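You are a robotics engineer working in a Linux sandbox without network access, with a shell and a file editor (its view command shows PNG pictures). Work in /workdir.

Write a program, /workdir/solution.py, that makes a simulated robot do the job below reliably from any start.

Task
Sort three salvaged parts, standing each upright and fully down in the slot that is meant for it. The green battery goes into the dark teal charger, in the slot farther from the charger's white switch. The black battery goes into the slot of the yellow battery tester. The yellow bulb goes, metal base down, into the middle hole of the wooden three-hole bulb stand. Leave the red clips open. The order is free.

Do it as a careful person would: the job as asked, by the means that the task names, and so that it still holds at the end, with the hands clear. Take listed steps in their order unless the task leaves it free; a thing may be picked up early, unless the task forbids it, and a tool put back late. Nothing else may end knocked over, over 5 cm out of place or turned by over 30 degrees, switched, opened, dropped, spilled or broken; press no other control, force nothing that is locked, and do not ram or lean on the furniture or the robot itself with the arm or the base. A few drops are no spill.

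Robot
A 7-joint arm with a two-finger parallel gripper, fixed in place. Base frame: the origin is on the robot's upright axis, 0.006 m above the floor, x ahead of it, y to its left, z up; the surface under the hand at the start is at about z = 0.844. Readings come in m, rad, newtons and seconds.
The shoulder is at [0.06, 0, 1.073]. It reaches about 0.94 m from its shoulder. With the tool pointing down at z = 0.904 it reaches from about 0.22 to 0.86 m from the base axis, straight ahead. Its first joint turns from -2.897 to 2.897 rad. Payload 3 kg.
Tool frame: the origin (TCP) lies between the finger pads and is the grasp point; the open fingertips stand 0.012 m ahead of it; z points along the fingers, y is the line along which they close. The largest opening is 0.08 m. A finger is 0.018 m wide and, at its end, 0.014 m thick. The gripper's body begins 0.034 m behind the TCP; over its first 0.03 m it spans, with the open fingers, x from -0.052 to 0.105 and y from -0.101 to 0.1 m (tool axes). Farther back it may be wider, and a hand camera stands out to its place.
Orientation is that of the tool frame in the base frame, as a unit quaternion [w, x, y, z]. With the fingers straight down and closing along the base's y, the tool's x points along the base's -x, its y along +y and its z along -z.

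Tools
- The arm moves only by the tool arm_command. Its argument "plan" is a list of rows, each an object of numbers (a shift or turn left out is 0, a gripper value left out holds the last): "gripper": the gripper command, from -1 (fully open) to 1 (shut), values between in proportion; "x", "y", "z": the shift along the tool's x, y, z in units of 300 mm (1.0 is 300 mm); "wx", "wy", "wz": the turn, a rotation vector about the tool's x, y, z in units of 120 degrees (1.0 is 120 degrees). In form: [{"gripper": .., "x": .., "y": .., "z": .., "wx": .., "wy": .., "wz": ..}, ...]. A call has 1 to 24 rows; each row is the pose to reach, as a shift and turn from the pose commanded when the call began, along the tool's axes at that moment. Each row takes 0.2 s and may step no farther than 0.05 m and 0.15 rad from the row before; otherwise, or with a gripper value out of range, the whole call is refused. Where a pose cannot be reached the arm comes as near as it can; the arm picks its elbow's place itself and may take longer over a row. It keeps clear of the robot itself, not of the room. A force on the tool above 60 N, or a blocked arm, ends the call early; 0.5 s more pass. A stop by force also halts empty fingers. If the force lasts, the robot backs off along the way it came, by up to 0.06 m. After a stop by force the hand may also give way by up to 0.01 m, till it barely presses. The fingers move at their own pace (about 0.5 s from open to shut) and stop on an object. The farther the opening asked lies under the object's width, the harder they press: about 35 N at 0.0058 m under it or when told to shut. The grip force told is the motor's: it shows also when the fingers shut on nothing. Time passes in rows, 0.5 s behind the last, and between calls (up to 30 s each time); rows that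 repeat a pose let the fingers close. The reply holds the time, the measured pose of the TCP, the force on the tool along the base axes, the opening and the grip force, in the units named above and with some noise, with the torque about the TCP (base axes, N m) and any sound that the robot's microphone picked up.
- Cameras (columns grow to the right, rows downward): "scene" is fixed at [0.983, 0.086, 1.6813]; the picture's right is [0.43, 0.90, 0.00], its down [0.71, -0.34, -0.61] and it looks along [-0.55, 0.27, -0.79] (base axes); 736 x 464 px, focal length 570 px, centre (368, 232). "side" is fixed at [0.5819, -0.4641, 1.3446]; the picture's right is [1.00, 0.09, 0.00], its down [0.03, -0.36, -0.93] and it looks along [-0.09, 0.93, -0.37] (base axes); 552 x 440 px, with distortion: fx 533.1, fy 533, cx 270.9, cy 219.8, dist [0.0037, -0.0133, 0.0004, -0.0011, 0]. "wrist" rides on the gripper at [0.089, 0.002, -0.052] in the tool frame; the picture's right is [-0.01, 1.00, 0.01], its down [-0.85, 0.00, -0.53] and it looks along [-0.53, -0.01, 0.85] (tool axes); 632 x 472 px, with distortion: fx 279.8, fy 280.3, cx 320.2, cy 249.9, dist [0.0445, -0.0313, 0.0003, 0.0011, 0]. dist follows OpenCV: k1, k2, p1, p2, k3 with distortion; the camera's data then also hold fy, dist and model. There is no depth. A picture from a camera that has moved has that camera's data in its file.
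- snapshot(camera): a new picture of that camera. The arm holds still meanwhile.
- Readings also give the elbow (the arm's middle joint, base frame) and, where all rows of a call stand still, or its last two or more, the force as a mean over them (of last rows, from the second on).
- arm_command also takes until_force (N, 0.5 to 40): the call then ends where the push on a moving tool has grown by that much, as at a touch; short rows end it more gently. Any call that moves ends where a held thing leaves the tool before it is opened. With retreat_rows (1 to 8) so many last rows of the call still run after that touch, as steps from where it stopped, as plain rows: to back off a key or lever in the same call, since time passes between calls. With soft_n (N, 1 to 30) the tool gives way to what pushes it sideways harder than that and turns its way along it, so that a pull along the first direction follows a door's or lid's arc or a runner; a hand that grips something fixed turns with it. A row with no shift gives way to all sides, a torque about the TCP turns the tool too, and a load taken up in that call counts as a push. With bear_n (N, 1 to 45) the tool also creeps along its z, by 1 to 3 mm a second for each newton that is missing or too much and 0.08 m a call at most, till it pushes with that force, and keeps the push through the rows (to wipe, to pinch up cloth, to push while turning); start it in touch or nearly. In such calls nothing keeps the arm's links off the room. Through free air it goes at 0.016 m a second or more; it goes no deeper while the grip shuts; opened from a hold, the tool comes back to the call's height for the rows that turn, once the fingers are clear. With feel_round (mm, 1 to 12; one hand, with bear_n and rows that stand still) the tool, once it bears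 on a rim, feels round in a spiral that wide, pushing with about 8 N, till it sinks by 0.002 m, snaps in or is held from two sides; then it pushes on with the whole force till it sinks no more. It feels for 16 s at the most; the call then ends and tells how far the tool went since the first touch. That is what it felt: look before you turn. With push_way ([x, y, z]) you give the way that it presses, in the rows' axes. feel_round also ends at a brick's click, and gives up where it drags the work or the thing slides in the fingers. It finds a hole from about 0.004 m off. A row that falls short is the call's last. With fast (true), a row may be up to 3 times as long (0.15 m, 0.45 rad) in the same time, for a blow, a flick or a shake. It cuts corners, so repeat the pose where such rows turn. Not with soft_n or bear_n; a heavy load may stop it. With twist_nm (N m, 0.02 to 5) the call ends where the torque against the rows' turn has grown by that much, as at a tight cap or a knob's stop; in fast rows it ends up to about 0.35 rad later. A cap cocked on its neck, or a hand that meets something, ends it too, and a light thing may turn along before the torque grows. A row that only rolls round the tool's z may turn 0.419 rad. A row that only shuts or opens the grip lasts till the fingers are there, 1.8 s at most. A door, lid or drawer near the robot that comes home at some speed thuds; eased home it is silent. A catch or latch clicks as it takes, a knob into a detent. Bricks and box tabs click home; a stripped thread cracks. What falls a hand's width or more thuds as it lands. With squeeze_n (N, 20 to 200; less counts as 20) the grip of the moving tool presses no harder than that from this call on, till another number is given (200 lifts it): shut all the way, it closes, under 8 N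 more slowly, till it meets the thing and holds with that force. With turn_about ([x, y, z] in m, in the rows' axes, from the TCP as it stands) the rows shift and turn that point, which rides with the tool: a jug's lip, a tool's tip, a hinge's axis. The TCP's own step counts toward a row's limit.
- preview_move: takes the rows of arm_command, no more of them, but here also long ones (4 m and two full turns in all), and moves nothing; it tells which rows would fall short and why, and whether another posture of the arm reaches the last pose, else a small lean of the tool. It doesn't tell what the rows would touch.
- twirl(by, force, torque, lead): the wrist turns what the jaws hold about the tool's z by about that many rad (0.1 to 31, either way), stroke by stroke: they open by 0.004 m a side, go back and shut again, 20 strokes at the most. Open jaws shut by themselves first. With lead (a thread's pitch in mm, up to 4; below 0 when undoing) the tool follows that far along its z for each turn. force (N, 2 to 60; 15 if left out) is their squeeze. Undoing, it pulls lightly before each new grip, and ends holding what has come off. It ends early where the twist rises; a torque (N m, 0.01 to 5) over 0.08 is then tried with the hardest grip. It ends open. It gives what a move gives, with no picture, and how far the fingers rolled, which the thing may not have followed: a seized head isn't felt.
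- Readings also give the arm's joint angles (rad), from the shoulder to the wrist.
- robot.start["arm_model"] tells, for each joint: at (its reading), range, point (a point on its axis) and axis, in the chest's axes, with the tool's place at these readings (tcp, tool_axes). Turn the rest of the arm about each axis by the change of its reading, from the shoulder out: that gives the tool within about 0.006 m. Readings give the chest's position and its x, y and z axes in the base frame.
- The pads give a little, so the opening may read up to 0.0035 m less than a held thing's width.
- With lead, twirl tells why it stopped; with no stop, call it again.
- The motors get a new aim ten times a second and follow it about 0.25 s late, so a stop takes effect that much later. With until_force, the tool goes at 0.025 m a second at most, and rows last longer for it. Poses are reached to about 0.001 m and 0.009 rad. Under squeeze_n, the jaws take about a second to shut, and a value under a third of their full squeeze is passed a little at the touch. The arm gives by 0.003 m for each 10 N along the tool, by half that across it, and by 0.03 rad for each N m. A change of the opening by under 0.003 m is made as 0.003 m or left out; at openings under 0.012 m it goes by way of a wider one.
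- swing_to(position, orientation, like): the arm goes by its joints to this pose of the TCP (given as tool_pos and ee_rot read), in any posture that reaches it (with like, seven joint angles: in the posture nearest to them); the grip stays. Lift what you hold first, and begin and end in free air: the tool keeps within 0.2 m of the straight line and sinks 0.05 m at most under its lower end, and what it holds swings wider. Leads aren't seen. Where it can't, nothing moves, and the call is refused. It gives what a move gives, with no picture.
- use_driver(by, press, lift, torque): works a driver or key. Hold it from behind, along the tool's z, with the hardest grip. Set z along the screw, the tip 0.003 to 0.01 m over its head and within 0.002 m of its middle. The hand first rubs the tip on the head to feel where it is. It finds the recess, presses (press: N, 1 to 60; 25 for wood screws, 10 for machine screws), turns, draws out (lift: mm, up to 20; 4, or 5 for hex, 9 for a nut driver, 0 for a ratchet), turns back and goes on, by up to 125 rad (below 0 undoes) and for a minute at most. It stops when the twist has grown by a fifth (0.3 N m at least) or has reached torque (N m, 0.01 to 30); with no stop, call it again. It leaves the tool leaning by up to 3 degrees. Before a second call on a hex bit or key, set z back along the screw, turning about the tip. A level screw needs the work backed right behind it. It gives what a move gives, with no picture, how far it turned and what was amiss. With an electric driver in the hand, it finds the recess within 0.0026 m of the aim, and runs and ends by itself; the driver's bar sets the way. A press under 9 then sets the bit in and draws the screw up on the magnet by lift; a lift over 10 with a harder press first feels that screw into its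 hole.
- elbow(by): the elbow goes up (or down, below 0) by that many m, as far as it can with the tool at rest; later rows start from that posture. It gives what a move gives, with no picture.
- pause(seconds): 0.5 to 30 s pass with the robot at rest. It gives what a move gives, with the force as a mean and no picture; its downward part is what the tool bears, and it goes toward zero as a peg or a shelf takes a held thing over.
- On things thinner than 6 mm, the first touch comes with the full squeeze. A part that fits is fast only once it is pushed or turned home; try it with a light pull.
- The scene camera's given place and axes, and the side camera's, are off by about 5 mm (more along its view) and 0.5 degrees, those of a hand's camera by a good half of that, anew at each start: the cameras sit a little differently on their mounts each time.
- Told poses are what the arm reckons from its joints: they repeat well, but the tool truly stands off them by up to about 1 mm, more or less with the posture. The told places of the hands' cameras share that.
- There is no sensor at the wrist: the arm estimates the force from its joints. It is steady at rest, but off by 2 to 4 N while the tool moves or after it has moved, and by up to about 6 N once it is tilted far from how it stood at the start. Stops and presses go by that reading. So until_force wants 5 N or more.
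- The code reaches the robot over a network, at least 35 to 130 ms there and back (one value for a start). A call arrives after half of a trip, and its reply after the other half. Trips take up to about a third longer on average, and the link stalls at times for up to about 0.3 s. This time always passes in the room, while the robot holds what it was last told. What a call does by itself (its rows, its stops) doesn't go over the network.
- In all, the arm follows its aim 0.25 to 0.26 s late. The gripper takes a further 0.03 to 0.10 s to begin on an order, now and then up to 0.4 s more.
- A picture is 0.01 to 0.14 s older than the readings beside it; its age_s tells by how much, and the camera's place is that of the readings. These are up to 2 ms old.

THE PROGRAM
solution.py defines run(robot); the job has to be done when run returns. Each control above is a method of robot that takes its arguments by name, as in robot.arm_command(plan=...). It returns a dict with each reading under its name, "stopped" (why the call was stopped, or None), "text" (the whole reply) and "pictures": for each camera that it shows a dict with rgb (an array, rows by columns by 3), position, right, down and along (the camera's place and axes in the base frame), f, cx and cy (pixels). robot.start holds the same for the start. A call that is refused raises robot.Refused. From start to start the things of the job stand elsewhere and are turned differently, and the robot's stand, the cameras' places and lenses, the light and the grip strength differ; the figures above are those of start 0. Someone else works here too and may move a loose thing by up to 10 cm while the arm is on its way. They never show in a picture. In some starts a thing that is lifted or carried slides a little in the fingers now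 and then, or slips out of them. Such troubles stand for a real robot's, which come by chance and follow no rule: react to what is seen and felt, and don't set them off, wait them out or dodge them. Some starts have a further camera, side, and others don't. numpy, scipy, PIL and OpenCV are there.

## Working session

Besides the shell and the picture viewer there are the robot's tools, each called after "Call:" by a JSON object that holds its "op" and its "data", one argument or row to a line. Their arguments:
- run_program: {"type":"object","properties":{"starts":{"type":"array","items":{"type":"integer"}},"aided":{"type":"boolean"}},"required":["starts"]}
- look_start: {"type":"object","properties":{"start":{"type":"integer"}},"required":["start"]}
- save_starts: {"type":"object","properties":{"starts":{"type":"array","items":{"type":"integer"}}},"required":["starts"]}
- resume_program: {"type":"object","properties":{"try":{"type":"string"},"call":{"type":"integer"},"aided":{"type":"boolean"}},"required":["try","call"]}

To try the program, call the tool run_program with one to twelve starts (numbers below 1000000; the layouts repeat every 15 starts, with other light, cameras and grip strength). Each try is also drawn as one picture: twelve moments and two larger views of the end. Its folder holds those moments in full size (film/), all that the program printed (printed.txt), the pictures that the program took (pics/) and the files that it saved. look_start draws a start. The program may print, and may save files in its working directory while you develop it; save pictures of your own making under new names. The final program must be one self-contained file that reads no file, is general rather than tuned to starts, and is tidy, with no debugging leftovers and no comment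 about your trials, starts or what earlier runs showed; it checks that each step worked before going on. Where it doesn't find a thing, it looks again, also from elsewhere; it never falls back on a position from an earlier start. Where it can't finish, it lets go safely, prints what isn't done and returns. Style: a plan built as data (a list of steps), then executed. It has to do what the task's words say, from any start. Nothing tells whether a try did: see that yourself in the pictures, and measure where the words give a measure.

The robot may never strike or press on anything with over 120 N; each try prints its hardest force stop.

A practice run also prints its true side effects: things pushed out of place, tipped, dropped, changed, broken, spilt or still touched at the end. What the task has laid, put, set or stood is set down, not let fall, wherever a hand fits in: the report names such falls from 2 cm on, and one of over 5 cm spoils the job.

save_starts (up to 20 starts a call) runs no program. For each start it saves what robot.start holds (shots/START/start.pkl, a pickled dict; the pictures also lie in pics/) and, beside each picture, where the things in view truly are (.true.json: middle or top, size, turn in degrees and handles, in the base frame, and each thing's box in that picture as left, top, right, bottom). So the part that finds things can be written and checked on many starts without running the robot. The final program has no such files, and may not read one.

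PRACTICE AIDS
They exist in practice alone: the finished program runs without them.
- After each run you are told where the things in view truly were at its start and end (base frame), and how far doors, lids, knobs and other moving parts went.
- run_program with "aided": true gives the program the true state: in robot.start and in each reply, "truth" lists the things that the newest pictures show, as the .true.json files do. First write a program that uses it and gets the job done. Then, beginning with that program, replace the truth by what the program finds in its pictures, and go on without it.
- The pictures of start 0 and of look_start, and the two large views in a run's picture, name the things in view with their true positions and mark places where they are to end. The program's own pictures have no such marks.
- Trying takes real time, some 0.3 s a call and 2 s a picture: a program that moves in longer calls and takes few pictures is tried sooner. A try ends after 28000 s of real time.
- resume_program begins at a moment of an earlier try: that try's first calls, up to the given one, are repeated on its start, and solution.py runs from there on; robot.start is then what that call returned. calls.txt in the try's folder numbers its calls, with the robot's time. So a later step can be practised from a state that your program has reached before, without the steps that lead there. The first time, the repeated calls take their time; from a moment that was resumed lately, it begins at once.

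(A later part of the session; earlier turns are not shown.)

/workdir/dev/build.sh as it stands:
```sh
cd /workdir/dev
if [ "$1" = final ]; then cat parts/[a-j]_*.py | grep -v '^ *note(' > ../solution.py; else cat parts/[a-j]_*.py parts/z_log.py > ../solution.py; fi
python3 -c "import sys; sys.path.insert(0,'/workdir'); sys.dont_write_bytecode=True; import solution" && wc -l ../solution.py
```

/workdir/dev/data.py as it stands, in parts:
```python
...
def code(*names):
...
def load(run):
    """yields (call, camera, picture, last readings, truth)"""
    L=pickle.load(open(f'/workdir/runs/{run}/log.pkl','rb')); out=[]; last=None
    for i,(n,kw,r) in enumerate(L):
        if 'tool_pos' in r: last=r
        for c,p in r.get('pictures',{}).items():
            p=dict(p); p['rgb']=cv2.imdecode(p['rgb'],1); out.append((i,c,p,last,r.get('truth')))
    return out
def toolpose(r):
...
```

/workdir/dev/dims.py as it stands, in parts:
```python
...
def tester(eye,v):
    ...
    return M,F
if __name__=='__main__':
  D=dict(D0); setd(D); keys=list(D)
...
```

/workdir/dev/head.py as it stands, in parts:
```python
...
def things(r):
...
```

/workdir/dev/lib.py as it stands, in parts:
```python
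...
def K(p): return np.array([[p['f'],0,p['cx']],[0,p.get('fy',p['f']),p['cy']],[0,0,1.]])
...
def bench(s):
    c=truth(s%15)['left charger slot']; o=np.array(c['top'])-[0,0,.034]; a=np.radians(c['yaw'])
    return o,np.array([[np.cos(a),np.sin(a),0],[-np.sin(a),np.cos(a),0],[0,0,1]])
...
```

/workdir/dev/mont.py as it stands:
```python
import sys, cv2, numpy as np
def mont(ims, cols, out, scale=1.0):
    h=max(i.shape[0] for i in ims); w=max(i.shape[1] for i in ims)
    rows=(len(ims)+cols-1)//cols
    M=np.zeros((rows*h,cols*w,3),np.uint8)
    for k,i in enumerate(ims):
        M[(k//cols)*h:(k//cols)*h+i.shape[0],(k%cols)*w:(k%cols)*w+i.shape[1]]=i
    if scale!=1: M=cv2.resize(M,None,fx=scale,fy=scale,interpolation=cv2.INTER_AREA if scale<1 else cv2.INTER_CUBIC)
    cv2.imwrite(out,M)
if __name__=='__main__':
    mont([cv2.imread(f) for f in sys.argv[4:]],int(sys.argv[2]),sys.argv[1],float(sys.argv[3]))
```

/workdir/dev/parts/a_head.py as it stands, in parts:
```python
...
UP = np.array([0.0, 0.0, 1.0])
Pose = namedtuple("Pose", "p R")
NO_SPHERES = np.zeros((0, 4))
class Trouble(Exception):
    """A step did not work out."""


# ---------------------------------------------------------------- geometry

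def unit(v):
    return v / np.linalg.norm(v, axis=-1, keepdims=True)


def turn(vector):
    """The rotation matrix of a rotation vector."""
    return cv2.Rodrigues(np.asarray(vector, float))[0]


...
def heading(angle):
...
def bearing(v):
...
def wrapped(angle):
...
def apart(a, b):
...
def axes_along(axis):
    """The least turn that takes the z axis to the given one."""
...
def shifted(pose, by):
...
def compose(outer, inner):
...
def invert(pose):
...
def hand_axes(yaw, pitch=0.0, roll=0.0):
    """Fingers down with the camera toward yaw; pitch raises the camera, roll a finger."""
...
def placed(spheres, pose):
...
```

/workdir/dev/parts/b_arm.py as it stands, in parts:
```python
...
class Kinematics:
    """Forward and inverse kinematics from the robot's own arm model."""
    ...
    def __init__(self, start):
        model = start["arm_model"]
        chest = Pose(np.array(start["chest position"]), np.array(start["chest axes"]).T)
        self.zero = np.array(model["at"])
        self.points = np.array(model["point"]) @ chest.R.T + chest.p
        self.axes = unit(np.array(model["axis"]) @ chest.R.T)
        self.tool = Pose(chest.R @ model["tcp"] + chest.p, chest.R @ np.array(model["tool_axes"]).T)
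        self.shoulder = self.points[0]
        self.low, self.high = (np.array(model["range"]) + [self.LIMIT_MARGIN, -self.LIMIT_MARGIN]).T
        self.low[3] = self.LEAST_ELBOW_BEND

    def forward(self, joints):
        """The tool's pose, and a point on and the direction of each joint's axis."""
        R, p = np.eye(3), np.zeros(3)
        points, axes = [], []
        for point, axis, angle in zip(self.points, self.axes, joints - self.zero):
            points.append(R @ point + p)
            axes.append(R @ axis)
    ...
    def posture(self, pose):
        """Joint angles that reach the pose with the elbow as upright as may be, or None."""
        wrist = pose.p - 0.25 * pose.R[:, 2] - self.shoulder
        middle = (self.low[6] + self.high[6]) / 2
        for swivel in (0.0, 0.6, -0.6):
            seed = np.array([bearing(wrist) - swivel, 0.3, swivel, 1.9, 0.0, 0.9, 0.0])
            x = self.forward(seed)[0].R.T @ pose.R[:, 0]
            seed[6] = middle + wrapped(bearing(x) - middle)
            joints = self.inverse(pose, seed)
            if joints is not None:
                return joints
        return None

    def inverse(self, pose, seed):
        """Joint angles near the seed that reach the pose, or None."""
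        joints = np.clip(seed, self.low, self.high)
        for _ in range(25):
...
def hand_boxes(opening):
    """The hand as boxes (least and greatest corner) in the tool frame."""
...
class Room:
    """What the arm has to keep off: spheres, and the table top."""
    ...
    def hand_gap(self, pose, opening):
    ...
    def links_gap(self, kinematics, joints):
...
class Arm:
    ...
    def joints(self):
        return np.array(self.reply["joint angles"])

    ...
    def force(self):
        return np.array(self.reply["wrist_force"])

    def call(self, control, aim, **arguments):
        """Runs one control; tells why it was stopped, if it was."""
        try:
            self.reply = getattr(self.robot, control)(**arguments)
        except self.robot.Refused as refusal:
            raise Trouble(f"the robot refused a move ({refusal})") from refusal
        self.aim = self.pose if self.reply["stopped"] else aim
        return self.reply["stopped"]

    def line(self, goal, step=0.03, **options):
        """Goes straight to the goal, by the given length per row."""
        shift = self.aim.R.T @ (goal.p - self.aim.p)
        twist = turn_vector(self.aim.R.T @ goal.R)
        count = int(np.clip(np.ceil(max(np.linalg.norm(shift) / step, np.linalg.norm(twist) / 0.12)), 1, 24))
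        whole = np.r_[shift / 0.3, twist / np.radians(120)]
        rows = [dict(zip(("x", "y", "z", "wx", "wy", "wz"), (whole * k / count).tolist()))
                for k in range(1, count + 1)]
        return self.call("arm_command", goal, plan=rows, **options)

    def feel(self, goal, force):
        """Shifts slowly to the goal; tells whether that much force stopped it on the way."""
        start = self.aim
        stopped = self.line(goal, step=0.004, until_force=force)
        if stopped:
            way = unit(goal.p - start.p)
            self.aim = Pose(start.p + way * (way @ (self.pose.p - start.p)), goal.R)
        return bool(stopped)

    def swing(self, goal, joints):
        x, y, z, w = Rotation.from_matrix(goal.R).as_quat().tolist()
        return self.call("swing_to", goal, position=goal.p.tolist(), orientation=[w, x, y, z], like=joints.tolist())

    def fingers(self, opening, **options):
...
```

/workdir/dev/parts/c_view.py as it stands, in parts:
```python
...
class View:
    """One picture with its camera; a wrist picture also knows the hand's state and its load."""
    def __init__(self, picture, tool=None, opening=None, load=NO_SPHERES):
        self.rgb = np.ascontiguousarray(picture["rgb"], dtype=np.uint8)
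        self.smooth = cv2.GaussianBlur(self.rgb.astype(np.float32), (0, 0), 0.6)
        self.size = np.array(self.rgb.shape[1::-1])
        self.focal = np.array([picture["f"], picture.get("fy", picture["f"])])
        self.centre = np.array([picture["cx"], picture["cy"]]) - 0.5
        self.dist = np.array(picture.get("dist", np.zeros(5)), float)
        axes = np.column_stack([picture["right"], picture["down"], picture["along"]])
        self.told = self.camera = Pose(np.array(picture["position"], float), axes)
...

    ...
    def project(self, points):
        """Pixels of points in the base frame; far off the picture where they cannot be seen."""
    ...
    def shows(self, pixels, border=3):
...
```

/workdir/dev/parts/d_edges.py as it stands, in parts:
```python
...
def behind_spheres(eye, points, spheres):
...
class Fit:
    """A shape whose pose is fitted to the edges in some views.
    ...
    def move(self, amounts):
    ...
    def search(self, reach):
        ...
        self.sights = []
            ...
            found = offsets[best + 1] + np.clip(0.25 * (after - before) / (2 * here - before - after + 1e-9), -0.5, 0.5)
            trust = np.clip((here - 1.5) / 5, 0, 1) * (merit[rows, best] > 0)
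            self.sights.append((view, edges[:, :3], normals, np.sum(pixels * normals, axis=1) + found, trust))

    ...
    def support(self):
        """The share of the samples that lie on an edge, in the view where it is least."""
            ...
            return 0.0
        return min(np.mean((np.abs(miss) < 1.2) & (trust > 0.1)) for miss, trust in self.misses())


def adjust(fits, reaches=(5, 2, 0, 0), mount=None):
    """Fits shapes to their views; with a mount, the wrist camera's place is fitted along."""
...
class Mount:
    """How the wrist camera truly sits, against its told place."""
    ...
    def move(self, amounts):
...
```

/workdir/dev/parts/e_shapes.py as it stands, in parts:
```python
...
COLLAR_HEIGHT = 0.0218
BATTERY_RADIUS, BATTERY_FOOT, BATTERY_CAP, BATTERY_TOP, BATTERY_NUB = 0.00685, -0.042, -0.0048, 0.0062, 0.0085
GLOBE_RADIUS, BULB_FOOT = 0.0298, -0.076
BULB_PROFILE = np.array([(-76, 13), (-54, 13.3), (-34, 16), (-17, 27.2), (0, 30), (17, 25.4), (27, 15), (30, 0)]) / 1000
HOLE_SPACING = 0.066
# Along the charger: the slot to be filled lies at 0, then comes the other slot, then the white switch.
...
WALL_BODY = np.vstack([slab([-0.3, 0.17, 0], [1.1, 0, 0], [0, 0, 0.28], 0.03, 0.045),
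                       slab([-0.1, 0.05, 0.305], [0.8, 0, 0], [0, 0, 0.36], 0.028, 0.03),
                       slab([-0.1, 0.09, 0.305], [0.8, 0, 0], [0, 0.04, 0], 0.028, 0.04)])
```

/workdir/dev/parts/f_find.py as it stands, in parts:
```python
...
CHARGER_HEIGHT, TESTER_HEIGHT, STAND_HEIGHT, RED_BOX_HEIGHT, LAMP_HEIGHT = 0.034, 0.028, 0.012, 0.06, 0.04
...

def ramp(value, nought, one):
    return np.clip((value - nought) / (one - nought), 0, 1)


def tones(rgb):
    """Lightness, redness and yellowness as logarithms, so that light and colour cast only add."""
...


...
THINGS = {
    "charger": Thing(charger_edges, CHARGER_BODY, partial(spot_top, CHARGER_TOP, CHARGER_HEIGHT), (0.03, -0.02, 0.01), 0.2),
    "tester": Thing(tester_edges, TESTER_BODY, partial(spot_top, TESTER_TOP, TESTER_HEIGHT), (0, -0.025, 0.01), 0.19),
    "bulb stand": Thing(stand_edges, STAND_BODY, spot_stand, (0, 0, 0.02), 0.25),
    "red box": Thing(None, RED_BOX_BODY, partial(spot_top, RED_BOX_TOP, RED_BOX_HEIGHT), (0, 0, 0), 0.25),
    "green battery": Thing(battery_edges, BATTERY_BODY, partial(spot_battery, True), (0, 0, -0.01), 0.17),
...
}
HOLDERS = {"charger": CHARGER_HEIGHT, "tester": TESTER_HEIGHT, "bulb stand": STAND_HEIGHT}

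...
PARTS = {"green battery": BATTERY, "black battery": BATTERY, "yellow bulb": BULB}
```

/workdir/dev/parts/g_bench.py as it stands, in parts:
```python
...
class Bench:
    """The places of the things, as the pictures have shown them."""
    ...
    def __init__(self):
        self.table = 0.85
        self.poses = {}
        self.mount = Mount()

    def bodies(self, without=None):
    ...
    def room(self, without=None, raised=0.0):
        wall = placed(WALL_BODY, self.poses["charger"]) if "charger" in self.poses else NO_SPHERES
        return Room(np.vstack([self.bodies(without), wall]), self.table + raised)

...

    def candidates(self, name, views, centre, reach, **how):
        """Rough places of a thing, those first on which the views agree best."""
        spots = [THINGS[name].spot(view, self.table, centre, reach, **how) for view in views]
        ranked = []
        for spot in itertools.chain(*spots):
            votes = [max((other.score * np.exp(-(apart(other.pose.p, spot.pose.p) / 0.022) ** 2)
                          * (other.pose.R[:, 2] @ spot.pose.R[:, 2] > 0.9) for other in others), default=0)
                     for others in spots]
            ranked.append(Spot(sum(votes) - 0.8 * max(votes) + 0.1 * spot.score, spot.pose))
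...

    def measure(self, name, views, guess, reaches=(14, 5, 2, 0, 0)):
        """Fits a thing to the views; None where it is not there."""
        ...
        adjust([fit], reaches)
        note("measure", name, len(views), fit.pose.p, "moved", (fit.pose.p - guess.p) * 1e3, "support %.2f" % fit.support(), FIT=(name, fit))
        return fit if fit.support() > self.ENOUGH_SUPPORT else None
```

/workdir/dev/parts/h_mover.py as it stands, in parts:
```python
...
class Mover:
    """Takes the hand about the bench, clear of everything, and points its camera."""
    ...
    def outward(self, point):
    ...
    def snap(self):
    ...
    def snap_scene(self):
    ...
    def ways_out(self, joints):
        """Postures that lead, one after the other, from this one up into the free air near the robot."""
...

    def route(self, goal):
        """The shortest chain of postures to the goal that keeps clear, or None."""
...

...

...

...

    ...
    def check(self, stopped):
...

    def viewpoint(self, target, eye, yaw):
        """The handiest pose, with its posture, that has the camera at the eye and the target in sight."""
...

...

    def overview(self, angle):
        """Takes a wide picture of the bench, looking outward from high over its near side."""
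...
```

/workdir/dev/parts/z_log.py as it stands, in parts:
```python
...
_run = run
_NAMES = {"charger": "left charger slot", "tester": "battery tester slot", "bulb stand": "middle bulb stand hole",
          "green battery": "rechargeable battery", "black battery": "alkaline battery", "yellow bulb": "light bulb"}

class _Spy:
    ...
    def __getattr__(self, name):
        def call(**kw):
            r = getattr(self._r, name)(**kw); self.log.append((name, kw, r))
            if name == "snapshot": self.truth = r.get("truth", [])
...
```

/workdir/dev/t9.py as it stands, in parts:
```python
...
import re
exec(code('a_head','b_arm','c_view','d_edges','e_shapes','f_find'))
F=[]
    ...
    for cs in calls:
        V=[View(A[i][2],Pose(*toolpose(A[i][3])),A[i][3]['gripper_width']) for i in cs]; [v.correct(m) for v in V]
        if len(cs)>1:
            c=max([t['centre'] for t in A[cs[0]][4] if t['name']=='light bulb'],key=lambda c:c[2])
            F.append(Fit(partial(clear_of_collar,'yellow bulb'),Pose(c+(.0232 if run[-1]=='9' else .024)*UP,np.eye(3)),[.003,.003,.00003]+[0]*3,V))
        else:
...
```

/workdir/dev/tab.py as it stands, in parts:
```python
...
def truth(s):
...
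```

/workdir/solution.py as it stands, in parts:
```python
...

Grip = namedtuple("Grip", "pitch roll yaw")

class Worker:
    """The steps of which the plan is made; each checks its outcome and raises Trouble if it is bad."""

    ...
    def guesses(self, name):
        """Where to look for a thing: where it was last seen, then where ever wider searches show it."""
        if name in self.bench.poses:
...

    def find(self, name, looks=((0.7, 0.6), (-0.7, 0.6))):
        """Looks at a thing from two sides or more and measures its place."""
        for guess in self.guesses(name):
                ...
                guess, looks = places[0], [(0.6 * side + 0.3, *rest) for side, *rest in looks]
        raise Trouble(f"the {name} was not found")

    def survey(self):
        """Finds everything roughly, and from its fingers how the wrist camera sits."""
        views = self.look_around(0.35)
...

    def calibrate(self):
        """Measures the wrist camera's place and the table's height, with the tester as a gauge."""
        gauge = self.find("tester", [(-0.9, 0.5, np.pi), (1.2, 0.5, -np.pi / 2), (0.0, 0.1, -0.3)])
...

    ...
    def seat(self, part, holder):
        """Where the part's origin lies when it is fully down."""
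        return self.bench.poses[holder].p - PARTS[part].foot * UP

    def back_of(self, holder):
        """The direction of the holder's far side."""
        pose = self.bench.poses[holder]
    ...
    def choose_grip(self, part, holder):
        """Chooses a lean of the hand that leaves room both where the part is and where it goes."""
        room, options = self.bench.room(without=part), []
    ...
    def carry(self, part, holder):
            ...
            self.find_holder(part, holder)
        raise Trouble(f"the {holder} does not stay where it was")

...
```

```bash
cd /workdir/dev; python3 - <<'E'
def sub(f,*pairs):
    s=open(f'parts/{f}.py').read()
    for a,b in zip(pairs[::2],pairs[1::2]):
        assert a in s,(f,a); s=s.replace(a,b)
    open(f'parts/{f}.py','w').write(s)
def span(f,a,b,new):
    s=open(f'parts/{f}.py').read(); i=s.index(a); j=s.index(b,i) if b else len(s); open(f'parts/{f}.py','w').write(s[:i]+new+s[j:])
import inspect
open('ed.py','w').write('''def sub(f,*pairs):
    s=open(f'parts/{f}.py').read()
    for a,b in zip(pairs[::2],pairs[1::2]):
        assert a in s,(f,a); s=s.replace(a,b)
    open(f'parts/{f}.py','w').write(s)
def span(f,a,b,new):
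    s=open(f'parts/{f}.py').read(); i=s.index(a); j=s.index(b,i) if b else len(s); open(f'parts/{f}.py','w').write(s[:i]+new+s[j:])
''')
span('e_shapes','BULB_PROFILE =','HOLE_SPACING','''BULB_PROFILE = np.array([(-70.3, 12.6), (-49.3, 13.2), (-30.7, 16.3), (-13.4, 27.1),
                         (1.9, 29.9), (20.2, 24.9), (28.4, 14.1), (30.0, 0.0)]) / 1000
''')
sub('c_view','''        self.size =''','''        self.grain = np.percentile(np.linalg.norm(np.gradient(self.smooth[::4], axis=1), axis=2), 30)
        self.size =''')
sub('d_edges','trust = np.clip((here - 1.5) / 5, 0, 1) * (merit[rows, best] > 0)','trust = ramp(here - 2.2 * view.grain, 0.3, 5.3) * (merit[rows, best] > 0)',
 '(np.abs(miss) < 1.2)','(np.abs(miss) < 1.0)')
sub('z_log','< 1.2)','< 1.0)','''            r = getattr(self._r, name)(**kw); self.log''','''            try: r = getattr(self._r, name)(**kw)
            except self.Refused as e:
                note("REFUSED", e, [l for l in self.log if "tool_pos" in l[2]][-1][2]["joint angles"], np.round(kw.get("like", 0), 2)); raise
            self.log''')
span('f_find','def ramp','def tones','')
sub('a_head','def turn(vector)','''def ramp(value, nought, one):
    return np.clip((value - nought) / (one - nought), 0, 1)


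def turn(vector)''','''    """A step did not work out."""
''','''    """A step did not work out."""


class Refusal(Trouble):
    """The robot would not make a move."""


class PartLost(Trouble):
    """The part is no longer where it should be, so its handling has to begin anew."""
''')
sub('b_arm','''        self.low[3] = self.LEAST_ELBOW_BEND
''','''        self.low[3] = self.LEAST_ELBOW_BEND
        self.easy_low = np.maximum(self.low + 0.2, [-np.inf, -np.inf, -0.5, -np.inf, -1.0, 0.3, -np.inf])
        self.easy_high = np.minimum(self.high - 0.2, [np.inf, np.inf, 0.5, np.inf, 1.0, np.inf, np.inf])

    def strain(self, joints):
        """How awkward a posture is: near a limit, twisted, or with the wrist almost straight."""
        return np.abs(joints - np.clip(joints, self.easy_low, self.easy_high)).sum()
''','''        for swivel in (0.0, 0.6, -0.6):''','''        found = []
        for swivel in (0.0, 0.6, -0.6):''','''            if joints is not None:
                return joints
        return None

    def inverse''','''            if joints is not None:
                found.append(joints)
                if self.strain(joints) < 0.1:
                    break
        return min(found, key=self.strain, default=None)

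    def inverse''','"""Joint angles that reach the pose with the elbow as upright as may be, or None."""','"""The easiest joint angles, with the elbow up, that reach the pose, or None."""',
'raise Trouble(f"the robot refused','raise Refusal(f"the robot refused')
sub('b_arm','''    def swing(self''','''    def press_down(self, height, force):
        """Presses down, a little harder each time, till the tool is that low or pushes that hard."""
        start, at_rest = self.aim, self.force[2]
        for _ in range(14):
            if self.pose.p[2] < height or abs(self.force[2] - at_rest) > force or self.line(shifted(self.aim, -0.004 * UP)):
                break
            note("press", (self.pose.p - start.p) * 1e3, self.force)
        self.line(shifted(start, (self.pose.p[2] - start.p[2]) * UP), step=0.015)

    def swing(self''')
span('h_mover','    def route(self','    def line(','''    def route(self, goal, refused):
        """The shortest chain of postures to the goal that keeps clear and has no refused leg."""
        room, start = self.bench.room(raised=self.OVER_CLUTTER), self.arm.joints
        ends = [(self.kinematics.forward(joints)[0].p, self.gap(room, joints)) for joints in (start, goal)]

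        def clear(joints):
            at = self.kinematics.forward(joints)[0].p
            wanted = min([0.035] + [gap - 0.005 + 0.1 * apart(at, end) for end, gap in ends])
            return self.gap(room, joints) >= wanted

        def passable(a, b):
            between = np.linspace(a, b, 2 + int(np.abs(b - a).max() / 0.04))
            return not any(np.allclose([a, b], leg, atol=0.1) for leg in refused) and all(map(clear, between))

        vias = self.ways_out(start) + self.ways_out(goal)[::-1]
        chains = [[start, *chosen, goal] for count in range(len(vias) + 1) for chosen in itertools.combinations(vias, count)]
        chains.sort(key=lambda chain: np.linalg.norm(np.diff(chain, axis=0), axis=1).sum() + 0.2 * len(chain))
        for chain in chains:
            if all(map(passable, chain, chain[1:])):
                return chain
        raise Trouble("there is no free way for the arm")

    def travel(self, goal, joints=None):
        """Swings the arm to the goal, by another route wherever the robot refuses a leg."""
        joints = self.kinematics.posture(goal) if joints is None else joints
        if joints is None:
            raise Trouble("a place is out of the arm's reach")
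        refused = []
        while len(refused) < 6:
            chain = self.route(joints, refused)
            try:
                for leg in zip(chain, chain[1:]):
                    self.check(self.arm.swing(goal if leg[1] is joints else self.kinematics.forward(leg[1])[0], leg[1]))
                note("travel", len(chain) - 1, self.arm.joints.round(2), "off", np.abs(self.arm.joints - joints).max().round(2))
                return
            except Refusal:
                refused.append(leg)
        raise Trouble("the robot refuses every way")

''')
span('h_mover','    def viewpoint','    def overview','''    def viewpoints(self, name, target, side, slant, yaw):
        """Poses of the hand from which its camera sees the target, with how far each is from the one asked."""
        out, screens = self.outward(target), self.bench.screens(name) + [0, 0, 0, 0.008]
        lowest = -0.15 if self.load[:, 3].max(initial=0) > 0.02 else 0.08
        leans = np.array(list(itertools.product(np.arange(-6, 6) * np.pi / 6, np.arange(-1, 5) * 0.2, (-0.3, 0, 0.3))))
        all_axes = [hand_axes(out + yaw + turned, pitch, roll) for turned, pitch, roll in leans]
        for farther, steeper, aside in itertools.product((0, 0.25, 0.6), (0, 0.35), (0, -0.35, 0.5, 1.0, 1.5)):
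            ahead, angle = heading(out + side + np.copysign(1, side) * aside), slant * (1 - steeper)
            sight = np.sin(angle) * ahead - np.cos(angle) * UP
            eye = target - THINGS[name].distance * (1 + farther) * sight
            if behind_spheres(eye, (target - 0.03 * sight)[None], screens)[0]:
                continue
            for lean, axes in zip(leans, all_axes):
                x, y, z = sight @ axes @ self.camera.R
                if abs(x) < 0.55 * z and -0.42 * z < y < lowest * z:
                    cost = 2 * farther + 2 * steeper + 0.4 * abs(aside) + 0.6 * np.abs(lean).sum() + np.hypot(x, y + 0.2)
                    yield cost, Pose(eye - axes @ self.camera.p, axes)

    def look(self, name, pose, side, slant, yaw=-0.6):
        """Takes a picture of a thing; side and yaw are the sight's and the hand's angles against the way out."""
        room = self.bench.room(raised=self.OVER_CLUTTER)
        options = self.viewpoints(name, pose.p + pose.R @ THINGS[name].middle, side, slant, yaw)
        least, best = np.inf, None
        for cost, hand in sorted(options, key=lambda option: option[0]):
            if cost > least - 0.2:
                break
            joints = self.kinematics.posture(hand) if room.hand_gap(hand, self.arm.opening) > 0.025 else None
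            if joints is not None and cost + 4 * self.kinematics.strain(joints) < least and self.gap(room, joints) > 0.025:
                least, best = cost + 4 * self.kinematics.strain(joints), (hand, joints)
        if not best:
            raise Trouble(f"there is no place from which to see the {name}")
        note("look", name, side, round(least, 2))
        self.travel(*best)
        return self.snap()

''')
sub('h_mover','''        if stopped:
            raise Trouble(f"a move was stopped: {stopped}")''','''        if len(self.load) and self.arm.opening < self.load[:, 3].max():
            raise PartLost("it slipped out of the fingers")
        if stopped:
            raise Trouble(f"a move ended early ({stopped})")''')
sub('g_bench','''        self.poses = {}
''','''        self.poses = {}
        self.wall = NO_SPHERES
''','''        wall = placed(WALL_BODY, self.poses["charger"]) if "charger" in self.poses else NO_SPHERES
        return Room(np.vstack([self.bodies(without), wall]), self.table + raised)''','''        return Room(np.vstack([self.bodies(without), self.wall]), self.table + raised)''',
'''        ranked = []
        for spot in itertools.chain(*spots):
''','''        ranked = []
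        for spot in itertools.chain(*spots):
            if name in PARTS and self.on_a_holder(spot.pose):
                continue
''','''    def candidates(''','''    def on_a_holder(self, pose):
        """Tells whether a part at this pose would reach into the charger or the tester."""
        tops = [placed(THINGS[name].body, self.poses[name]) for name in ("charger", "tester") if name in self.poses]
        return any(apart(top[:, :3], pose.p - 0.025 * pose.R[:, 2]).min() < 0.016 for top in tops)

    def candidates(''')
E
cat > parts/i_worker.py <<'E'
# ---------------------------------------------------------------- the steps of the job

Grip = namedtuple("Grip", "pitch roll yaw")


class Worker:
    """The steps of which the plan is made; each checks its outcome and raises Trouble if it is bad."""

    def __init__(self, robot):
        self.bench = Bench()
        self.mover = Mover(robot, self.bench)
        self.arm, self.kinematics = self.mover.arm, self.mover.kinematics
        scene = View(robot.start["pictures"]["scene"]).camera
        self.ahead = self.mover.outward(scene.p + scene.R[:, 2] * (self.bench.table - scene.p[2]) / scene.R[2, 2])
        self.centre = self.kinematics.shoulder + 0.55 * heading(self.ahead)
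        self.finger_fits = []
        self.grip = self.pick = self.held = self.in_hand = self.taken_from = None
        self.rim_touches = Counter()

    # ------------------------------------------------------------ finding

    def look_around(self, spread):
        return [self.mover.overview(self.ahead + angle) for angle in (spread, 0, -spread)] + [self.mover.snap_scene()]

    def guesses(self, name):
        """Where to look for a thing: where it was last seen, then where ever wider searches show it."""
        if name in self.bench.poses:
            yield self.bench.poses[name]
        for spread in (0.35, 0.7):
            yield from self.bench.candidates(name, self.look_around(spread), self.centre, 0.55)

    def find(self, name, looks):
        """Looks at a thing from two sides or more and measures its place."""
        for guess in self.guesses(name):
            for turned in (0.0, 0.4):
                views = [self.mover.look(name, guess, side + turned, *rest) for side, *rest in looks]
                places = self.bench.candidates(name, views, guess.p, 0.13)
                fit = next(filter(None, (self.bench.measure(name, views, place) for place in places)), None)
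                if fit:
                    self.bench.poses[name] = fit.pose
                    return fit
                places = self.bench.candidates(name, views[-1:], guess.p, 0.13)
                if not places:
                    break
                guess = places[0]
        raise Trouble(f"the {name} was not found")

    def survey(self):
        """Finds everything roughly, and from its fingers how the wrist camera sits."""
        views = self.look_around(0.35)
        self.finger_fits = [Fit(partial(finger_edges, side), Pose(np.zeros(3), np.eye(3)), np.zeros(6), views[:-1], rides=True)
                            for side in (1, -1)]
        adjust(self.finger_fits, (35, 10, 3, 0), self.bench.mount)
        note("mount", self.bench.mount.amounts * Mount.SLACK * 1e3, np.array([f.support() for f in self.finger_fits]))
        for name in THINGS:
            for place in self.bench.candidates(name, views, self.centre, 0.55)[:1]:
                self.bench.poses[name] = place
        if "charger" in self.bench.poses:
            self.bench.wall = placed(WALL_BODY, self.bench.poses["charger"])

    def calibrate(self):
        """Measures the wrist camera's place and the table's height, with the tester as a gauge."""
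        gauge = self.find("tester", [(-0.9, 0.5, np.pi), (1.2, 0.5, -np.pi / 2), (0.0, 0.1, -0.3)])
        for fit in self.finger_fits:
            fit.views = fit.views + gauge.views
        adjust(self.finger_fits + [gauge], (6, 2, 0, 0), self.bench.mount)
        note("mount", self.bench.mount.amounts * Mount.SLACK * 1e3, np.array([f.support() for f in self.finger_fits + [gauge]]), FIT=("tester", gauge))
        self.bench.poses["tester"] = gauge.pose
        self.bench.table = gauge.pose.p[2] - TESTER_HEIGHT

    def find_wall(self):
        self.find_holder(None, "charger")
        self.bench.wall = placed(WALL_BODY, self.bench.poses["charger"])

    def find_holder(self, part, holder):
        self.find(holder, [(0.9, 0.4), (-0.9, 0.4)])

    def find_part(self, part, holder):
        self.find(part, [(0.7, 0.6), (-0.7, 0.6)])

    def still_there(self, name, view, tolerance):
        known = self.bench.poses[name]
        fit = self.bench.measure(name, [view], known, reaches=(5, 2, 0))
        return fit is not None and apart(fit.pose.p[:2], known.p[:2]) < tolerance

    # ------------------------------------------------------------ choosing the grip

    def seat(self, part, holder):
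        """Where the part's origin lies when it is fully down."""
        return self.bench.poses[holder].p - PARTS[part].foot * UP

    def back_of(self, holder):
        """The direction of the holder's far side."""
        pose = self.bench.poses[holder]
        flipped = holder == "bulb stand" and pose.R[:, 1] @ heading(self.mover.outward(pose.p)) < 0
        return bearing(pose.R[:, 1]) + np.pi * flipped

    def merit(self, room, part, pose):
        """How freely the hand can come to a pose, lift from it and back out of it; 0 where it cannot."""
        poses = [pose, shifted(pose, 0.04 * UP), shifted(pose, -0.03 * pose.R[:, 2]), shifted(pose, -0.07 * pose.R[:, 2])]
        gap = min(room.hand_gap(each, PARTS[part].opening) for each in poses)
        joints = self.kinematics.posture(pose) if gap > 0.001 else None
        if joints is None:
            return 0.0
        postures = [self.kinematics.inverse(each, joints) for each in poses]
        if any(posture is None or np.abs(posture - joints).max() > 0.7 for posture in postures):
            return 0.0
        links = min(room.links_gap(self.kinematics, posture) for posture in postures)
        strain = max(map(self.kinematics.strain, postures))
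        return np.sqrt(ramp(gap, 0.001, 0.015) * ramp(links, 0.005, 0.025)) * np.exp(-1.5 * strain)

    def best_yaw(self, part, origin, handy, turns, pitch, roll):
        """The best of the hand's poses round a part that stands at the origin, with its merit and yaw."""
        room, best = self.bench.room(without=part), (0.0, None, None)
        for turned in sorted(turns, key=abs):
            share = 1 - 0.2 * abs(turned)
            if share < best[0]:
                break
            axes = hand_axes(handy + turned, pitch, roll)
            pose = Pose(origin - axes @ PARTS[part].in_hand, axes)
            best = max(best, (share * self.merit(room, part, pose), pose, handy + turned), key=lambda option: option[0])
        return best

    def choose_grip(self, part, holder):
        """Chooses a lean of the hand that leaves room both where the part is and where it goes."""
        origin, back, best = self.bench.poses[part].p, self.back_of(holder), 0.0
        for pitch, roll, square in np.radians(PARTS[part].grips):
            at_put, _, yaw = self.best_yaw(part, self.seat(part, holder), back + square,
                                           np.radians(np.arange(-28, 29, 7)), pitch, roll)
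            if at_put > best:
                at_pick, pick, _ = self.best_yaw(part, origin, self.mover.outward(origin) + square - 0.2,
                                                 np.radians(np.arange(-180, 180, 12)), pitch, roll)
                if at_put * at_pick > best:
                    best, self.grip, self.pick = at_put * at_pick, Grip(pitch, roll, yaw - back), pick
        if not best:
            raise Trouble(f"there is no room for the hand round the {part} or the {holder}")
        note("grip", np.degrees(self.grip), round(best, 2), "pick yaw %.0f" % np.degrees(wrapped(bearing(self.pick.R[:, 0]) - self.mover.outward(origin))))

    # ------------------------------------------------------------ handling

    def hold(self, part, in_hand):
        self.held, self.in_hand = part, in_hand
        self.mover.load = placed(THINGS[part].body, in_hand) if part else NO_SPHERES

    def grasp(self, part, holder):
        """Comes to the part, sees that it is still there and closes the fingers on it."""
        self.arm.fingers(PARTS[part].opening)
        above = shifted(self.pick, -0.07 * self.pick.R[:, 2])
        self.mover.travel(above, self.kinematics.inverse(above, self.kinematics.posture(self.pick)))
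        if not self.still_there(part, self.mover.snap(), 0.005):
            raise PartLost("it has been moved")
        self.mover.line(self.pick, step=0.01, until_force=10)
        if not self.still_there(part, self.mover.snap(), 0.003):
            raise PartLost("it has been moved")
        self.arm.fingers(0)
        if abs(self.arm.opening - PARTS[part].width) > 0.004:
            raise PartLost("the fingers did not close on it")
        self.taken_from = self.bench.poses.pop(part)
        in_hand = compose(invert(self.arm.pose), self.taken_from)
        self.hold(part, Pose(in_hand.p * [1, 0, 1], in_hand.R @ turn(UP * bearing(self.pick.R[:, 0]))))

    def lift(self, part, holder):
        self.mover.line(shifted(self.pick, 0.04 * UP), step=0.008)
        self.mover.line(shifted(self.arm.aim, -0.05 * self.pick.R[:, 2]), step=0.015)

    def measure_in_hand(self, view):
        """Sees how far the part has slid or turned between the fingers."""
        fits = [Fit(THINGS[self.held].edges, self.in_hand, PARTS[self.held].play, [view], rides=True, weight=0.5)
                for _ in range(9)]
        for fit, (slid, turned) in zip(fits, itertools.product((0, -1, 1), repeat=2)):
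            fit.move(np.array([0, 0, slid, 0, 1.5 * turned]))
            adjust([fit], (10, 4, 1, 0))
        fit = max(fits, key=lambda fit: fit.support() - 0.02 * np.linalg.norm(fit.amounts))
        note("in hand", (fit.amounts * fit.slack[:5] * 1e3).round(1), "support %.2f" % fit.support(), FIT=(self.held, fit))
        if fit.support() > Bench.ENOUGH_SUPPORT:
            self.hold(self.held, fit.pose)

    def upright_at(self, origin, axes):
        """The hand's pose, near the given axes, at which the held part stands upright at the origin."""
        axes = axes_along(axes @ self.in_hand.R[:, 2]).T @ axes
        return Pose(origin - axes @ self.in_hand.p, axes)

    def put_pose(self, part, holder):
        pitch, roll, yaw = self.grip
        return self.upright_at(self.seat(part, holder), hand_axes(self.back_of(holder) + yaw, pitch, roll))

    def carry(self, part, holder):
        """Brings the part to where the camera sees both it and the slot, and checks both."""
        for _ in range(3):
            put = self.put_pose(part, holder)
            back, up = PARTS[part].stand_off
            poses = [shifted(put, up * UP - share * back * heading(bearing(put.R[:, 0]))) for share in (1, 0.7, 0.4)]
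            self.mover.travel(next((pose for pose in poses if self.kinematics.posture(pose) is not None), poses[-1]))
            view = self.mover.snap()
            self.measure_in_hand(view)
            if self.still_there(holder, view, 0.002):
                return
            self.find_holder(part, holder)
        raise Trouble(f"the {holder} does not stay where it was")

    def insert(self, part, holder):
        """Lowers the part by touch, and pushes it on where its seat is tight."""
        put = self.put_pose(part, holder)
        around = [0.0025 * heading(angle) for angle in np.arange(6) * np.pi / 3] if self.rim_touches[part] else []
        self.mover.line(shifted(put, (COLLAR_HEIGHT + 0.015) * UP), step=0.015)
        for aside in [np.zeros(3)] + around:
            if aside.any():
                self.mover.line(shifted(put, (self.arm.aim.p[2] - put.p[2]) * UP + aside))
            self.arm.feel(shifted(put, aside - 0.012 * UP), 7)
            self.mover.check(None)
            short = self.arm.pose.p[2] - put.p[2]
            note("short %.1f" % (short * 1e3), self.arm.force, self.arm.joints.round(2), SNAP=(part, holder))
            if short < 0.013:
                if short > 0.0015:
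                    self.arm.press_down(put.p[2] + 0.0005, PARTS[part].push)
                return
            self.mover.line(shifted(self.arm.aim, 0.006 * UP))
        self.rim_touches[part] += 1
        self.mover.line(shifted(put, (COLLAR_HEIGHT + 0.015) * UP))
        self.back_out(0.04)
        raise Trouble("it met the rim of the slot")

    def back_out(self, distance=0.07):
        self.arm.line(shifted(self.arm.aim, -distance * self.arm.aim.R[:, 2]), step=0.015)

    def release(self, part, holder):
        self.bench.poses[part] = Pose(compose(self.arm.pose, self.in_hand).p, np.eye(3))
        self.hold(None, None)
        self.arm.fingers(PARTS[part].width + 0.014)
        self.back_out()

    def height_over_seat(self, part, holder):
        seat = Pose(self.seat(part, holder), np.eye(3))
        for sides in ((1.2, -1.2), (0.6, -0.6)):
            fit = self.bench.measure(part, [self.mover.look(part, seat, side, 0.6) for side in sides], seat, (8, 3, 0, 0))
            if fit and apart(fit.pose.p[:2], seat.p[:2]) < 0.01:
                self.bench.poses[part] = fit.pose
                return fit.pose.p[2] - seat.p[2]
        raise PartLost("it is not in its slot")

    def inspect(self, part, holder):
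        """Sees that the part stands in its slot; where it stands proud, the shut fingertips press it home."""
        height = self.height_over_seat(part, holder)
        note("height %.1f" % (height * 1e3))
        if height < 0.002:
            return
        pitch, roll, yaw = self.grip
        axes = hand_axes(self.back_of(holder) + yaw, pitch, roll)
        top = Pose(self.bench.poses[part].p + PARTS[part].top * UP - axes @ [-0.004, 0, 0.011], axes)
        self.arm.fingers(0)
        self.mover.travel(shifted(top, 0.01 * UP - 0.06 * axes[:, 2]))
        self.mover.line(shifted(top, 0.01 * UP), step=0.015)
        if self.arm.feel(shifted(top, -0.015 * UP), 7):
            self.arm.press_down(self.arm.pose.p[2] - height - 0.003, PARTS[part].push)
        self.back_out()
        self.arm.fingers(PARTS[part].opening)
        if self.height_over_seat(part, holder) > 0.003:
            raise Trouble("it does not go fully down")

    def clear_hand(self, part=None, holder=None):
        """Puts a part that is still held back where it came from, and takes the hand out from among the things."""
        part = self.held
        if part and self.arm.opening > PARTS[part].width / 2:
            back = self.upright_at(self.taken_from.p, self.pick.R)
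            if apart(self.arm.pose.p, back.p) > 0.045:
                self.mover.travel(shifted(back, 0.04 * UP - 0.05 * back.R[:, 2]))
                self.mover.line(shifted(back, 0.04 * UP), step=0.015)
            self.arm.feel(shifted(back, -0.012 * UP), 7)
            self.release(part, None)
        elif part:
            self.bench.poses[part] = self.taken_from
            self.hold(None, None)
            self.back_out()
            self.arm.fingers(PARTS[part].opening)
        elif self.bench.room().hand_gap(self.arm.pose, self.arm.opening) < 0.015:
            self.arm.fingers(self.arm.opening + 0.014)
            self.back_out()


E
cat > parts/j_plan.py <<'E'
# ---------------------------------------------------------------- the plan

Step = namedtuple("Step", "goal action arguments fallback")
SORTING = [("green battery", "charger"), ("black battery", "tester"), ("yellow bulb", "bulb stand")]
# Each action, and the action from which to go on when it fails.
PREPARING = [(Worker.survey, Worker.survey),
             (Worker.calibrate, Worker.survey),
             (Worker.find_wall, Worker.survey)]
HANDLING = [(Worker.clear_hand, Worker.clear_hand),
            (Worker.find_holder, Worker.clear_hand),
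            (Worker.find_part, Worker.clear_hand),
            (Worker.choose_grip, Worker.clear_hand),
            (Worker.grasp, Worker.clear_hand),
            (Worker.lift, Worker.clear_hand),
            (Worker.carry, Worker.carry),
            (Worker.insert, Worker.carry),
            (Worker.release, Worker.inspect),
            (Worker.inspect, Worker.inspect)]
ATTEMPTS = 4


def build_plan():
    plan = [Step("surveying the bench", action, (), fallback) for action, fallback in PREPARING]
    for part, holder in SORTING:
        plan += [Step(f"standing the {part} in the {holder}", action, (part, holder), fallback)
                 for action, fallback in HANDLING]
    return plan


def run(robot):
    worker, plan = Worker(robot), build_plan()
    index, failures = 0, Counter()
    while index < len(plan):
        step = plan[index]
        try:
            note("STEP", step.action.__name__, step.arguments)
            step.action(worker, *step.arguments)
            index += 1
        except Trouble as trouble:
            note("TROUBLE", trouble, SNAP=())
            failures[step.goal] += 1
            own = {other.action: k for k, other in enumerate(plan) if other.goal == step.goal}
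            if failures[step.goal] < ATTEMPTS:
                print(f"Trying again: {step.goal}, as {trouble}.")
                index = own[Worker.clear_hand if isinstance(trouble, PartLost) else step.fallback]
            else:
                print(f"Not done: {step.goal}, as {trouble}.")
                worker.clear_hand()
                index = max(own.values()) + 1
E
python3 - <<'E'
from ed import *
span('f_find','HOLDERS = ','PARTS = ','''
# How a part is handled. in_hand: its origin in the tool frame; play: how far it may slide and turn there;
# stand_off: how far back and up from the slot the camera sees both; grips: the hand's pitch, its roll and
# its yaw against the holder's back, in degrees.
Part = namedtuple("Part", "foot top width opening push in_hand play stand_off grips")
BATTERY = Part(BATTERY_FOOT, BATTERY_NUB, width=0.014, opening=0.036, push=45, in_hand=(0.002, 0, 0.001),
               play=(0.0004, 0.0003, 0.004, 0.003, 0.04, 0), stand_off=(0.055, 0.05),
               grips=[(pitch, 0, 0) for pitch in range(10, 47, 3)])
BULB = Part(BULB_FOOT, GLOBE_RADIUS, width=0.06, opening=0.08, push=15, in_hand=(0, 0, 0.003),
            play=(0.003, 0.003, 0.004, 0.05, 0.07, 0), stand_off=(0.0, 0.12),
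            grips=[(0, side * roll, -side * 90) for side in (1, -1) for roll in range(10, 38, 3)])
''')
E
sh build.sh
cat > sim.py <<'E'
"""kinematics-only dry run of the planners on the true layouts"""
from data import *
from lib import start,truth
import time
LOG=[]
def note(*a,**k): LOG.append(a)
exec(code('a_head','b_arm','c_view','d_edges','e_shapes','f_find','g_bench','h_mover','i_worker'))
class Fake:
    class Refused(Exception): pass
    def __init__(s,S): s.start=S; s.K=Kinematics(S); s.q=np.array(S['joint angles']); s.w=.08; s.P=s.K.forward(s.q)[0]; s.width=0; s.n=0
    def rep(s):
        x,y,z,w=Rotation.from_matrix(s.P.R).as_quat(); return {'tool_pos':s.P.p,'ee_rot':[w,x,y,z],'joint angles':s.q,'gripper_width':s.w,'wrist_force':[0,0,0],'stopped':None}
    def swing_to(s,position,orientation,like): s.n+=1; s.q=np.array(like); s.P=s.K.forward(s.q)[0]; return s.rep()
    def snapshot(s,camera): return s.start
    def arm_command(s,plan,**k):
        r=plan[-1]
        if 'gripper' in r: s.w=max((1-r['gripper'])*.04,s.width)
        else:
            s.P=compose(s.P,Pose(.3*np.array([r[k] for k in 'xyz']),turn(np.radians(120)*np.array([r['w'+k] for k in 'xyz'])))); q=s.K.inverse(s.P,s.q)
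            if q is None: print(' NOIK',end=''); q=s.q
            s.q=q
        return s.rep()
def setup(s):
    S=start(s); T={**truth(s%15+15),**truth(s%15),**truth(s)}; R=Fake(S); W=Worker(R); B=W.bench
    fr=lambda n:Pose(np.array(T[n]['top']),turn(UP*np.radians(T[n]['yaw'])))
    B.poses={'charger':fr('left charger slot'),'tester':fr('battery tester slot'),'bulb stand':fr('middle bulb stand hole')}
    B.table=B.poses['charger'].p[2]-.034; B.wall=placed(WALL_BODY,B.poses['charger'])
    B.poses['red box']=compose(B.poses['charger'],Pose(np.array([-.056,-.135,.026]),np.eye(3)))
    for n,t in(('green battery','rechargeable battery'),('black battery','alkaline battery')): B.poses[n]=Pose(T[t]['centre']+.017*UP,np.eye(3))
    B.poses['yellow bulb']=Pose(max([t['centre'] for n,t in truth(s).items() if n.startswith('light')],key=lambda c:c[2])+.023*UP,np.eye(3))
    W.still_there=lambda *a:True; W.measure_in_hand=lambda *a:None
    W.find=lambda n,looks:[W.mover.look(n,B.poses[n],*l) for l in looks]
    return R,W,B
if __name__=='__main__':
  for s in map(int,sys.argv[1:]):
    R,W,B=setup(s); t=time.time(); LOG.clear(); print(s,end=' ')
    W.look_around(.35); W.find("tester", [(-0.9, 0.5, np.pi), (1.2, 0.5, -np.pi / 2), (0.0, 0.1, -0.3)])
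    for p,h in [("green battery", "charger"), ("black battery", "tester"), ("yellow bulb", "bulb stand")]:
        R.width=PARTS[p].width
        try:
            for f in(W.find_holder,W.find_part,W.choose_grip,W.grasp,W.lift,W.carry): f(p,h)
            put=W.put_pose(p,h); rm=B.room(); K=R.K
            print('|',np.degrees(W.grip).round().astype(int),'gap %.0f %.0f link %.0f strain %.2f %.2f'%(rm.hand_gap(W.pick,PARTS[p].opening)*1e3,rm.hand_gap(put,PARTS[p].opening)*1e3,min(99,1e3*rm.links_gap(K,K.posture(shifted(W.pick,.04*UP)))),K.strain(K.posture(put)),K.strain(R.q)),end=' ')
            f=W.insert; W.mover.line(put); W.release(p,h)
            for sd in(1.2,-1.2): W.mover.look(p,B.poses[p],sd,.6)
        except Trouble as e: print('TROUBLE',f.__name__,e,end=' '); W.hold(None,None)
    print('| swings',R.n,'look %.1f'%max(a[3] for a in LOG if a[0]=='look'),'%.0fs'%(time.time()-t),flush=True)
E
export OMP_NUM_THREADS=1 OPENBLAS_NUM_THREADS=1; (python3 sim.py 0 1 2 3 4 5 6 7 > o1 2>&1 & python3 sim.py 8 9 10 11 12 13 14 > o2 2>&1; wait; cat o1 o2)
```

```text
1422 ../solution.py
0 | [19  0 -7] gap 20 8 link 99 strain 0.00 0.00 | [ 13   0 -14] gap 21 7 link 99 strain 0.00 0.00 | [  0  37 -97] gap 42 10 link 29 strain 0.46 0.17 | swings 36 look 1.2 11s
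1 | [28  0 -7] gap 22 7 link 99 strain 0.00 0.00 | [16  0  0] gap 33 11 link 99 strain 0.16 0.30 | [  0  34 -97] gap 40 10 link 21 strain 0.36 0.00 | swings 39 look 1.4 12s
2 | [34  0 -7] gap 31 7 link 99 strain 0.00 0.00 | [13  0 -7] gap 15 8 link 99 strain 0.00 0.10 | [  0  34 -69] gap 41 2 link 24 strain 0.30 0.00 | swings 37 look 1.3 14s
3 | [19  0 -7] gap 25 8 link 99 strain 0.00 0.00 | [19  0  0] gap 26 12 link 99 strain 0.13 0.22 | [  0  34 -97] gap 41 10 link 23 strain 0.46 0.10 | swings 39 look 1.2 11s
4 | [16  0 -7] gap 29 9 link 99 strain 0.00 0.00 | [13  0 -7] gap 33 8 link 99 strain 0.15 0.48 | [  0  34 -97] gap 43 10 link 26 strain 0.55 0.07 | swings 41 look 1.4 16s
5 | [19  0 -7] gap 18 8 link 99 strain 0.00 0.00 | [25  0  7] gap 32 9 link 99 strain 0.00 0.05 | [  0 -31  90] gap 39 3 link 61 strain 0.19 0.00 | swings 41 look 1.4 15s
6 | [25  0 -7] gap 18 7 link 69 strain 0.00 0.00 | [13  0  0] gap 33 9 link 99 strain 0.18 0.61 | [  0 -31  97] gap 39 11 link 61 strain 0.22 0.00 | swings 36 look 1.3 18s
7 | [19  0 -7] gap 33 8 link 99 strain 0.00 0.00 | [10  0  0] gap 34 7 link 99 strain 0.19 0.91 | [  0 -31  90] gap 38 3 link 59 strain 0.33 0.01 | swings 37 look 1.4 14s
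8 | [19  0 -7] gap 30 8 link 99 strain 0.00 0.00 | [13  0  0] gap 34 9 link 99 strain 0.26 0.69 | [  0  31 -69] gap 39 3 link 17 strain 0.04 0.00 | swings 37 look 1.4 12s
9 | [16  0 -7] gap 32 9 link 99 strain 0.00 0.00 | [25  0  7] gap 20 9 link 99 strain 0.00 0.00 | [   0   34 -104] gap 39 6 link 20 strain 0.26 0.02 | swings 39 look 1.3 10s
10 | [19  0 -7] gap 25 8 link 99 strain 0.00 0.00 | [25  0  0] gap 31 11 link 99 strain 0.01 0.13 | [  0 -37  97] gap 43 10 link 72 strain 0.20 0.00 | swings 39 look 1.2 11s
11 | [19  0 -7] gap 28 8 link 99 strain 0.00 0.00 | [13  0 -7] gap 20 8 link 99 strain 0.19 0.62 | [  0 -34  97] gap 40 9 link 65 strain 0.23 0.00 | swings 37 look 1.5 14s
12 | [16  0 -7] gap 31 9 link 99 strain 0.00 0.00 | [19  0  7] gap 32 10 link 99 strain 0.10 0.18 | [  0 -34  97] gap 41 10 link 67 strain 0.07 0.00 | swings 36 look 1.2 13s
13 | [16  0 -7] gap 28 9 link 99 strain 0.00 0.00 | [ 13   0 -14] gap 31 7 link 99 strain 0.15 0.51 | [  0 -34 104] gap 41 6 link 67 strain 0.08 0.00 | swings 44 look 1.4 15s
14 | [19  0 -7] gap 19 8 link 99 strain 0.00 0.00 | [13  0  0] gap 33 9 link 99 strain 0.22 0.41 | [  0  31 -62] gap 37 2 link 13 strain 0.06 0.00 | swings 38 look 1.3 10s
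```

```bash
cd /workdir/dev; cat > t11.py <<'E'
from sim import *
ims=[]
for s,c in((0,'side'),(0,'scene'),(22,'scene'),(24,'scene'),(16,'side'),(23,'side'),(19,'side'),(29,'scene')):
    S=start(s); v=View(S['pictures'][c]); P=Pose(*toolpose(S)); X=P.p-.08*P.R[:,2]; u=v.project(X); n=int(v.focal[0]*.32/apart(X,v.camera.p)); k=400/n
    if not v.shows(u): continue
    im=cv2.resize(cv2.getRectSubPix(v.rgb,(n,n),tuple(u))[...,::-1],(400,400),interpolation=cv2.INTER_CUBIC)
    f=lambda p:tuple(((v.project(P.R@p+P.p)-u+n/2)*k).astype(int))
    for b in hand_boxes(.08)[:5]:
        C=np.array(list(itertools.product(*b.T)))
        for i,j in itertools.combinations(range(8),2):
            if (C[i]!=C[j]).sum()==1: cv2.line(im,f(C[i]),f(C[j]),(0,255,0) if C[i,1]+C[j,1]>=0 else (0,0,255),1)
    ims.append(im)
mont(ims,4,'m1.png')
from lib import bench
O,M=bench(0)
for n,t in truth(0).items():
    if 'cabinet' in n and ('fifth' in n or 'drawer' not in n): print(n[-20:],M@(t['centre']-O)*1e3,t['size'],[ (M@(np.array(h)-O)*1e3) if isinstance(h,list) else h for h in t.get('handles',[])][:1])
E
python3 t11.py | cut -c1-250
```

```text
(no output)
```

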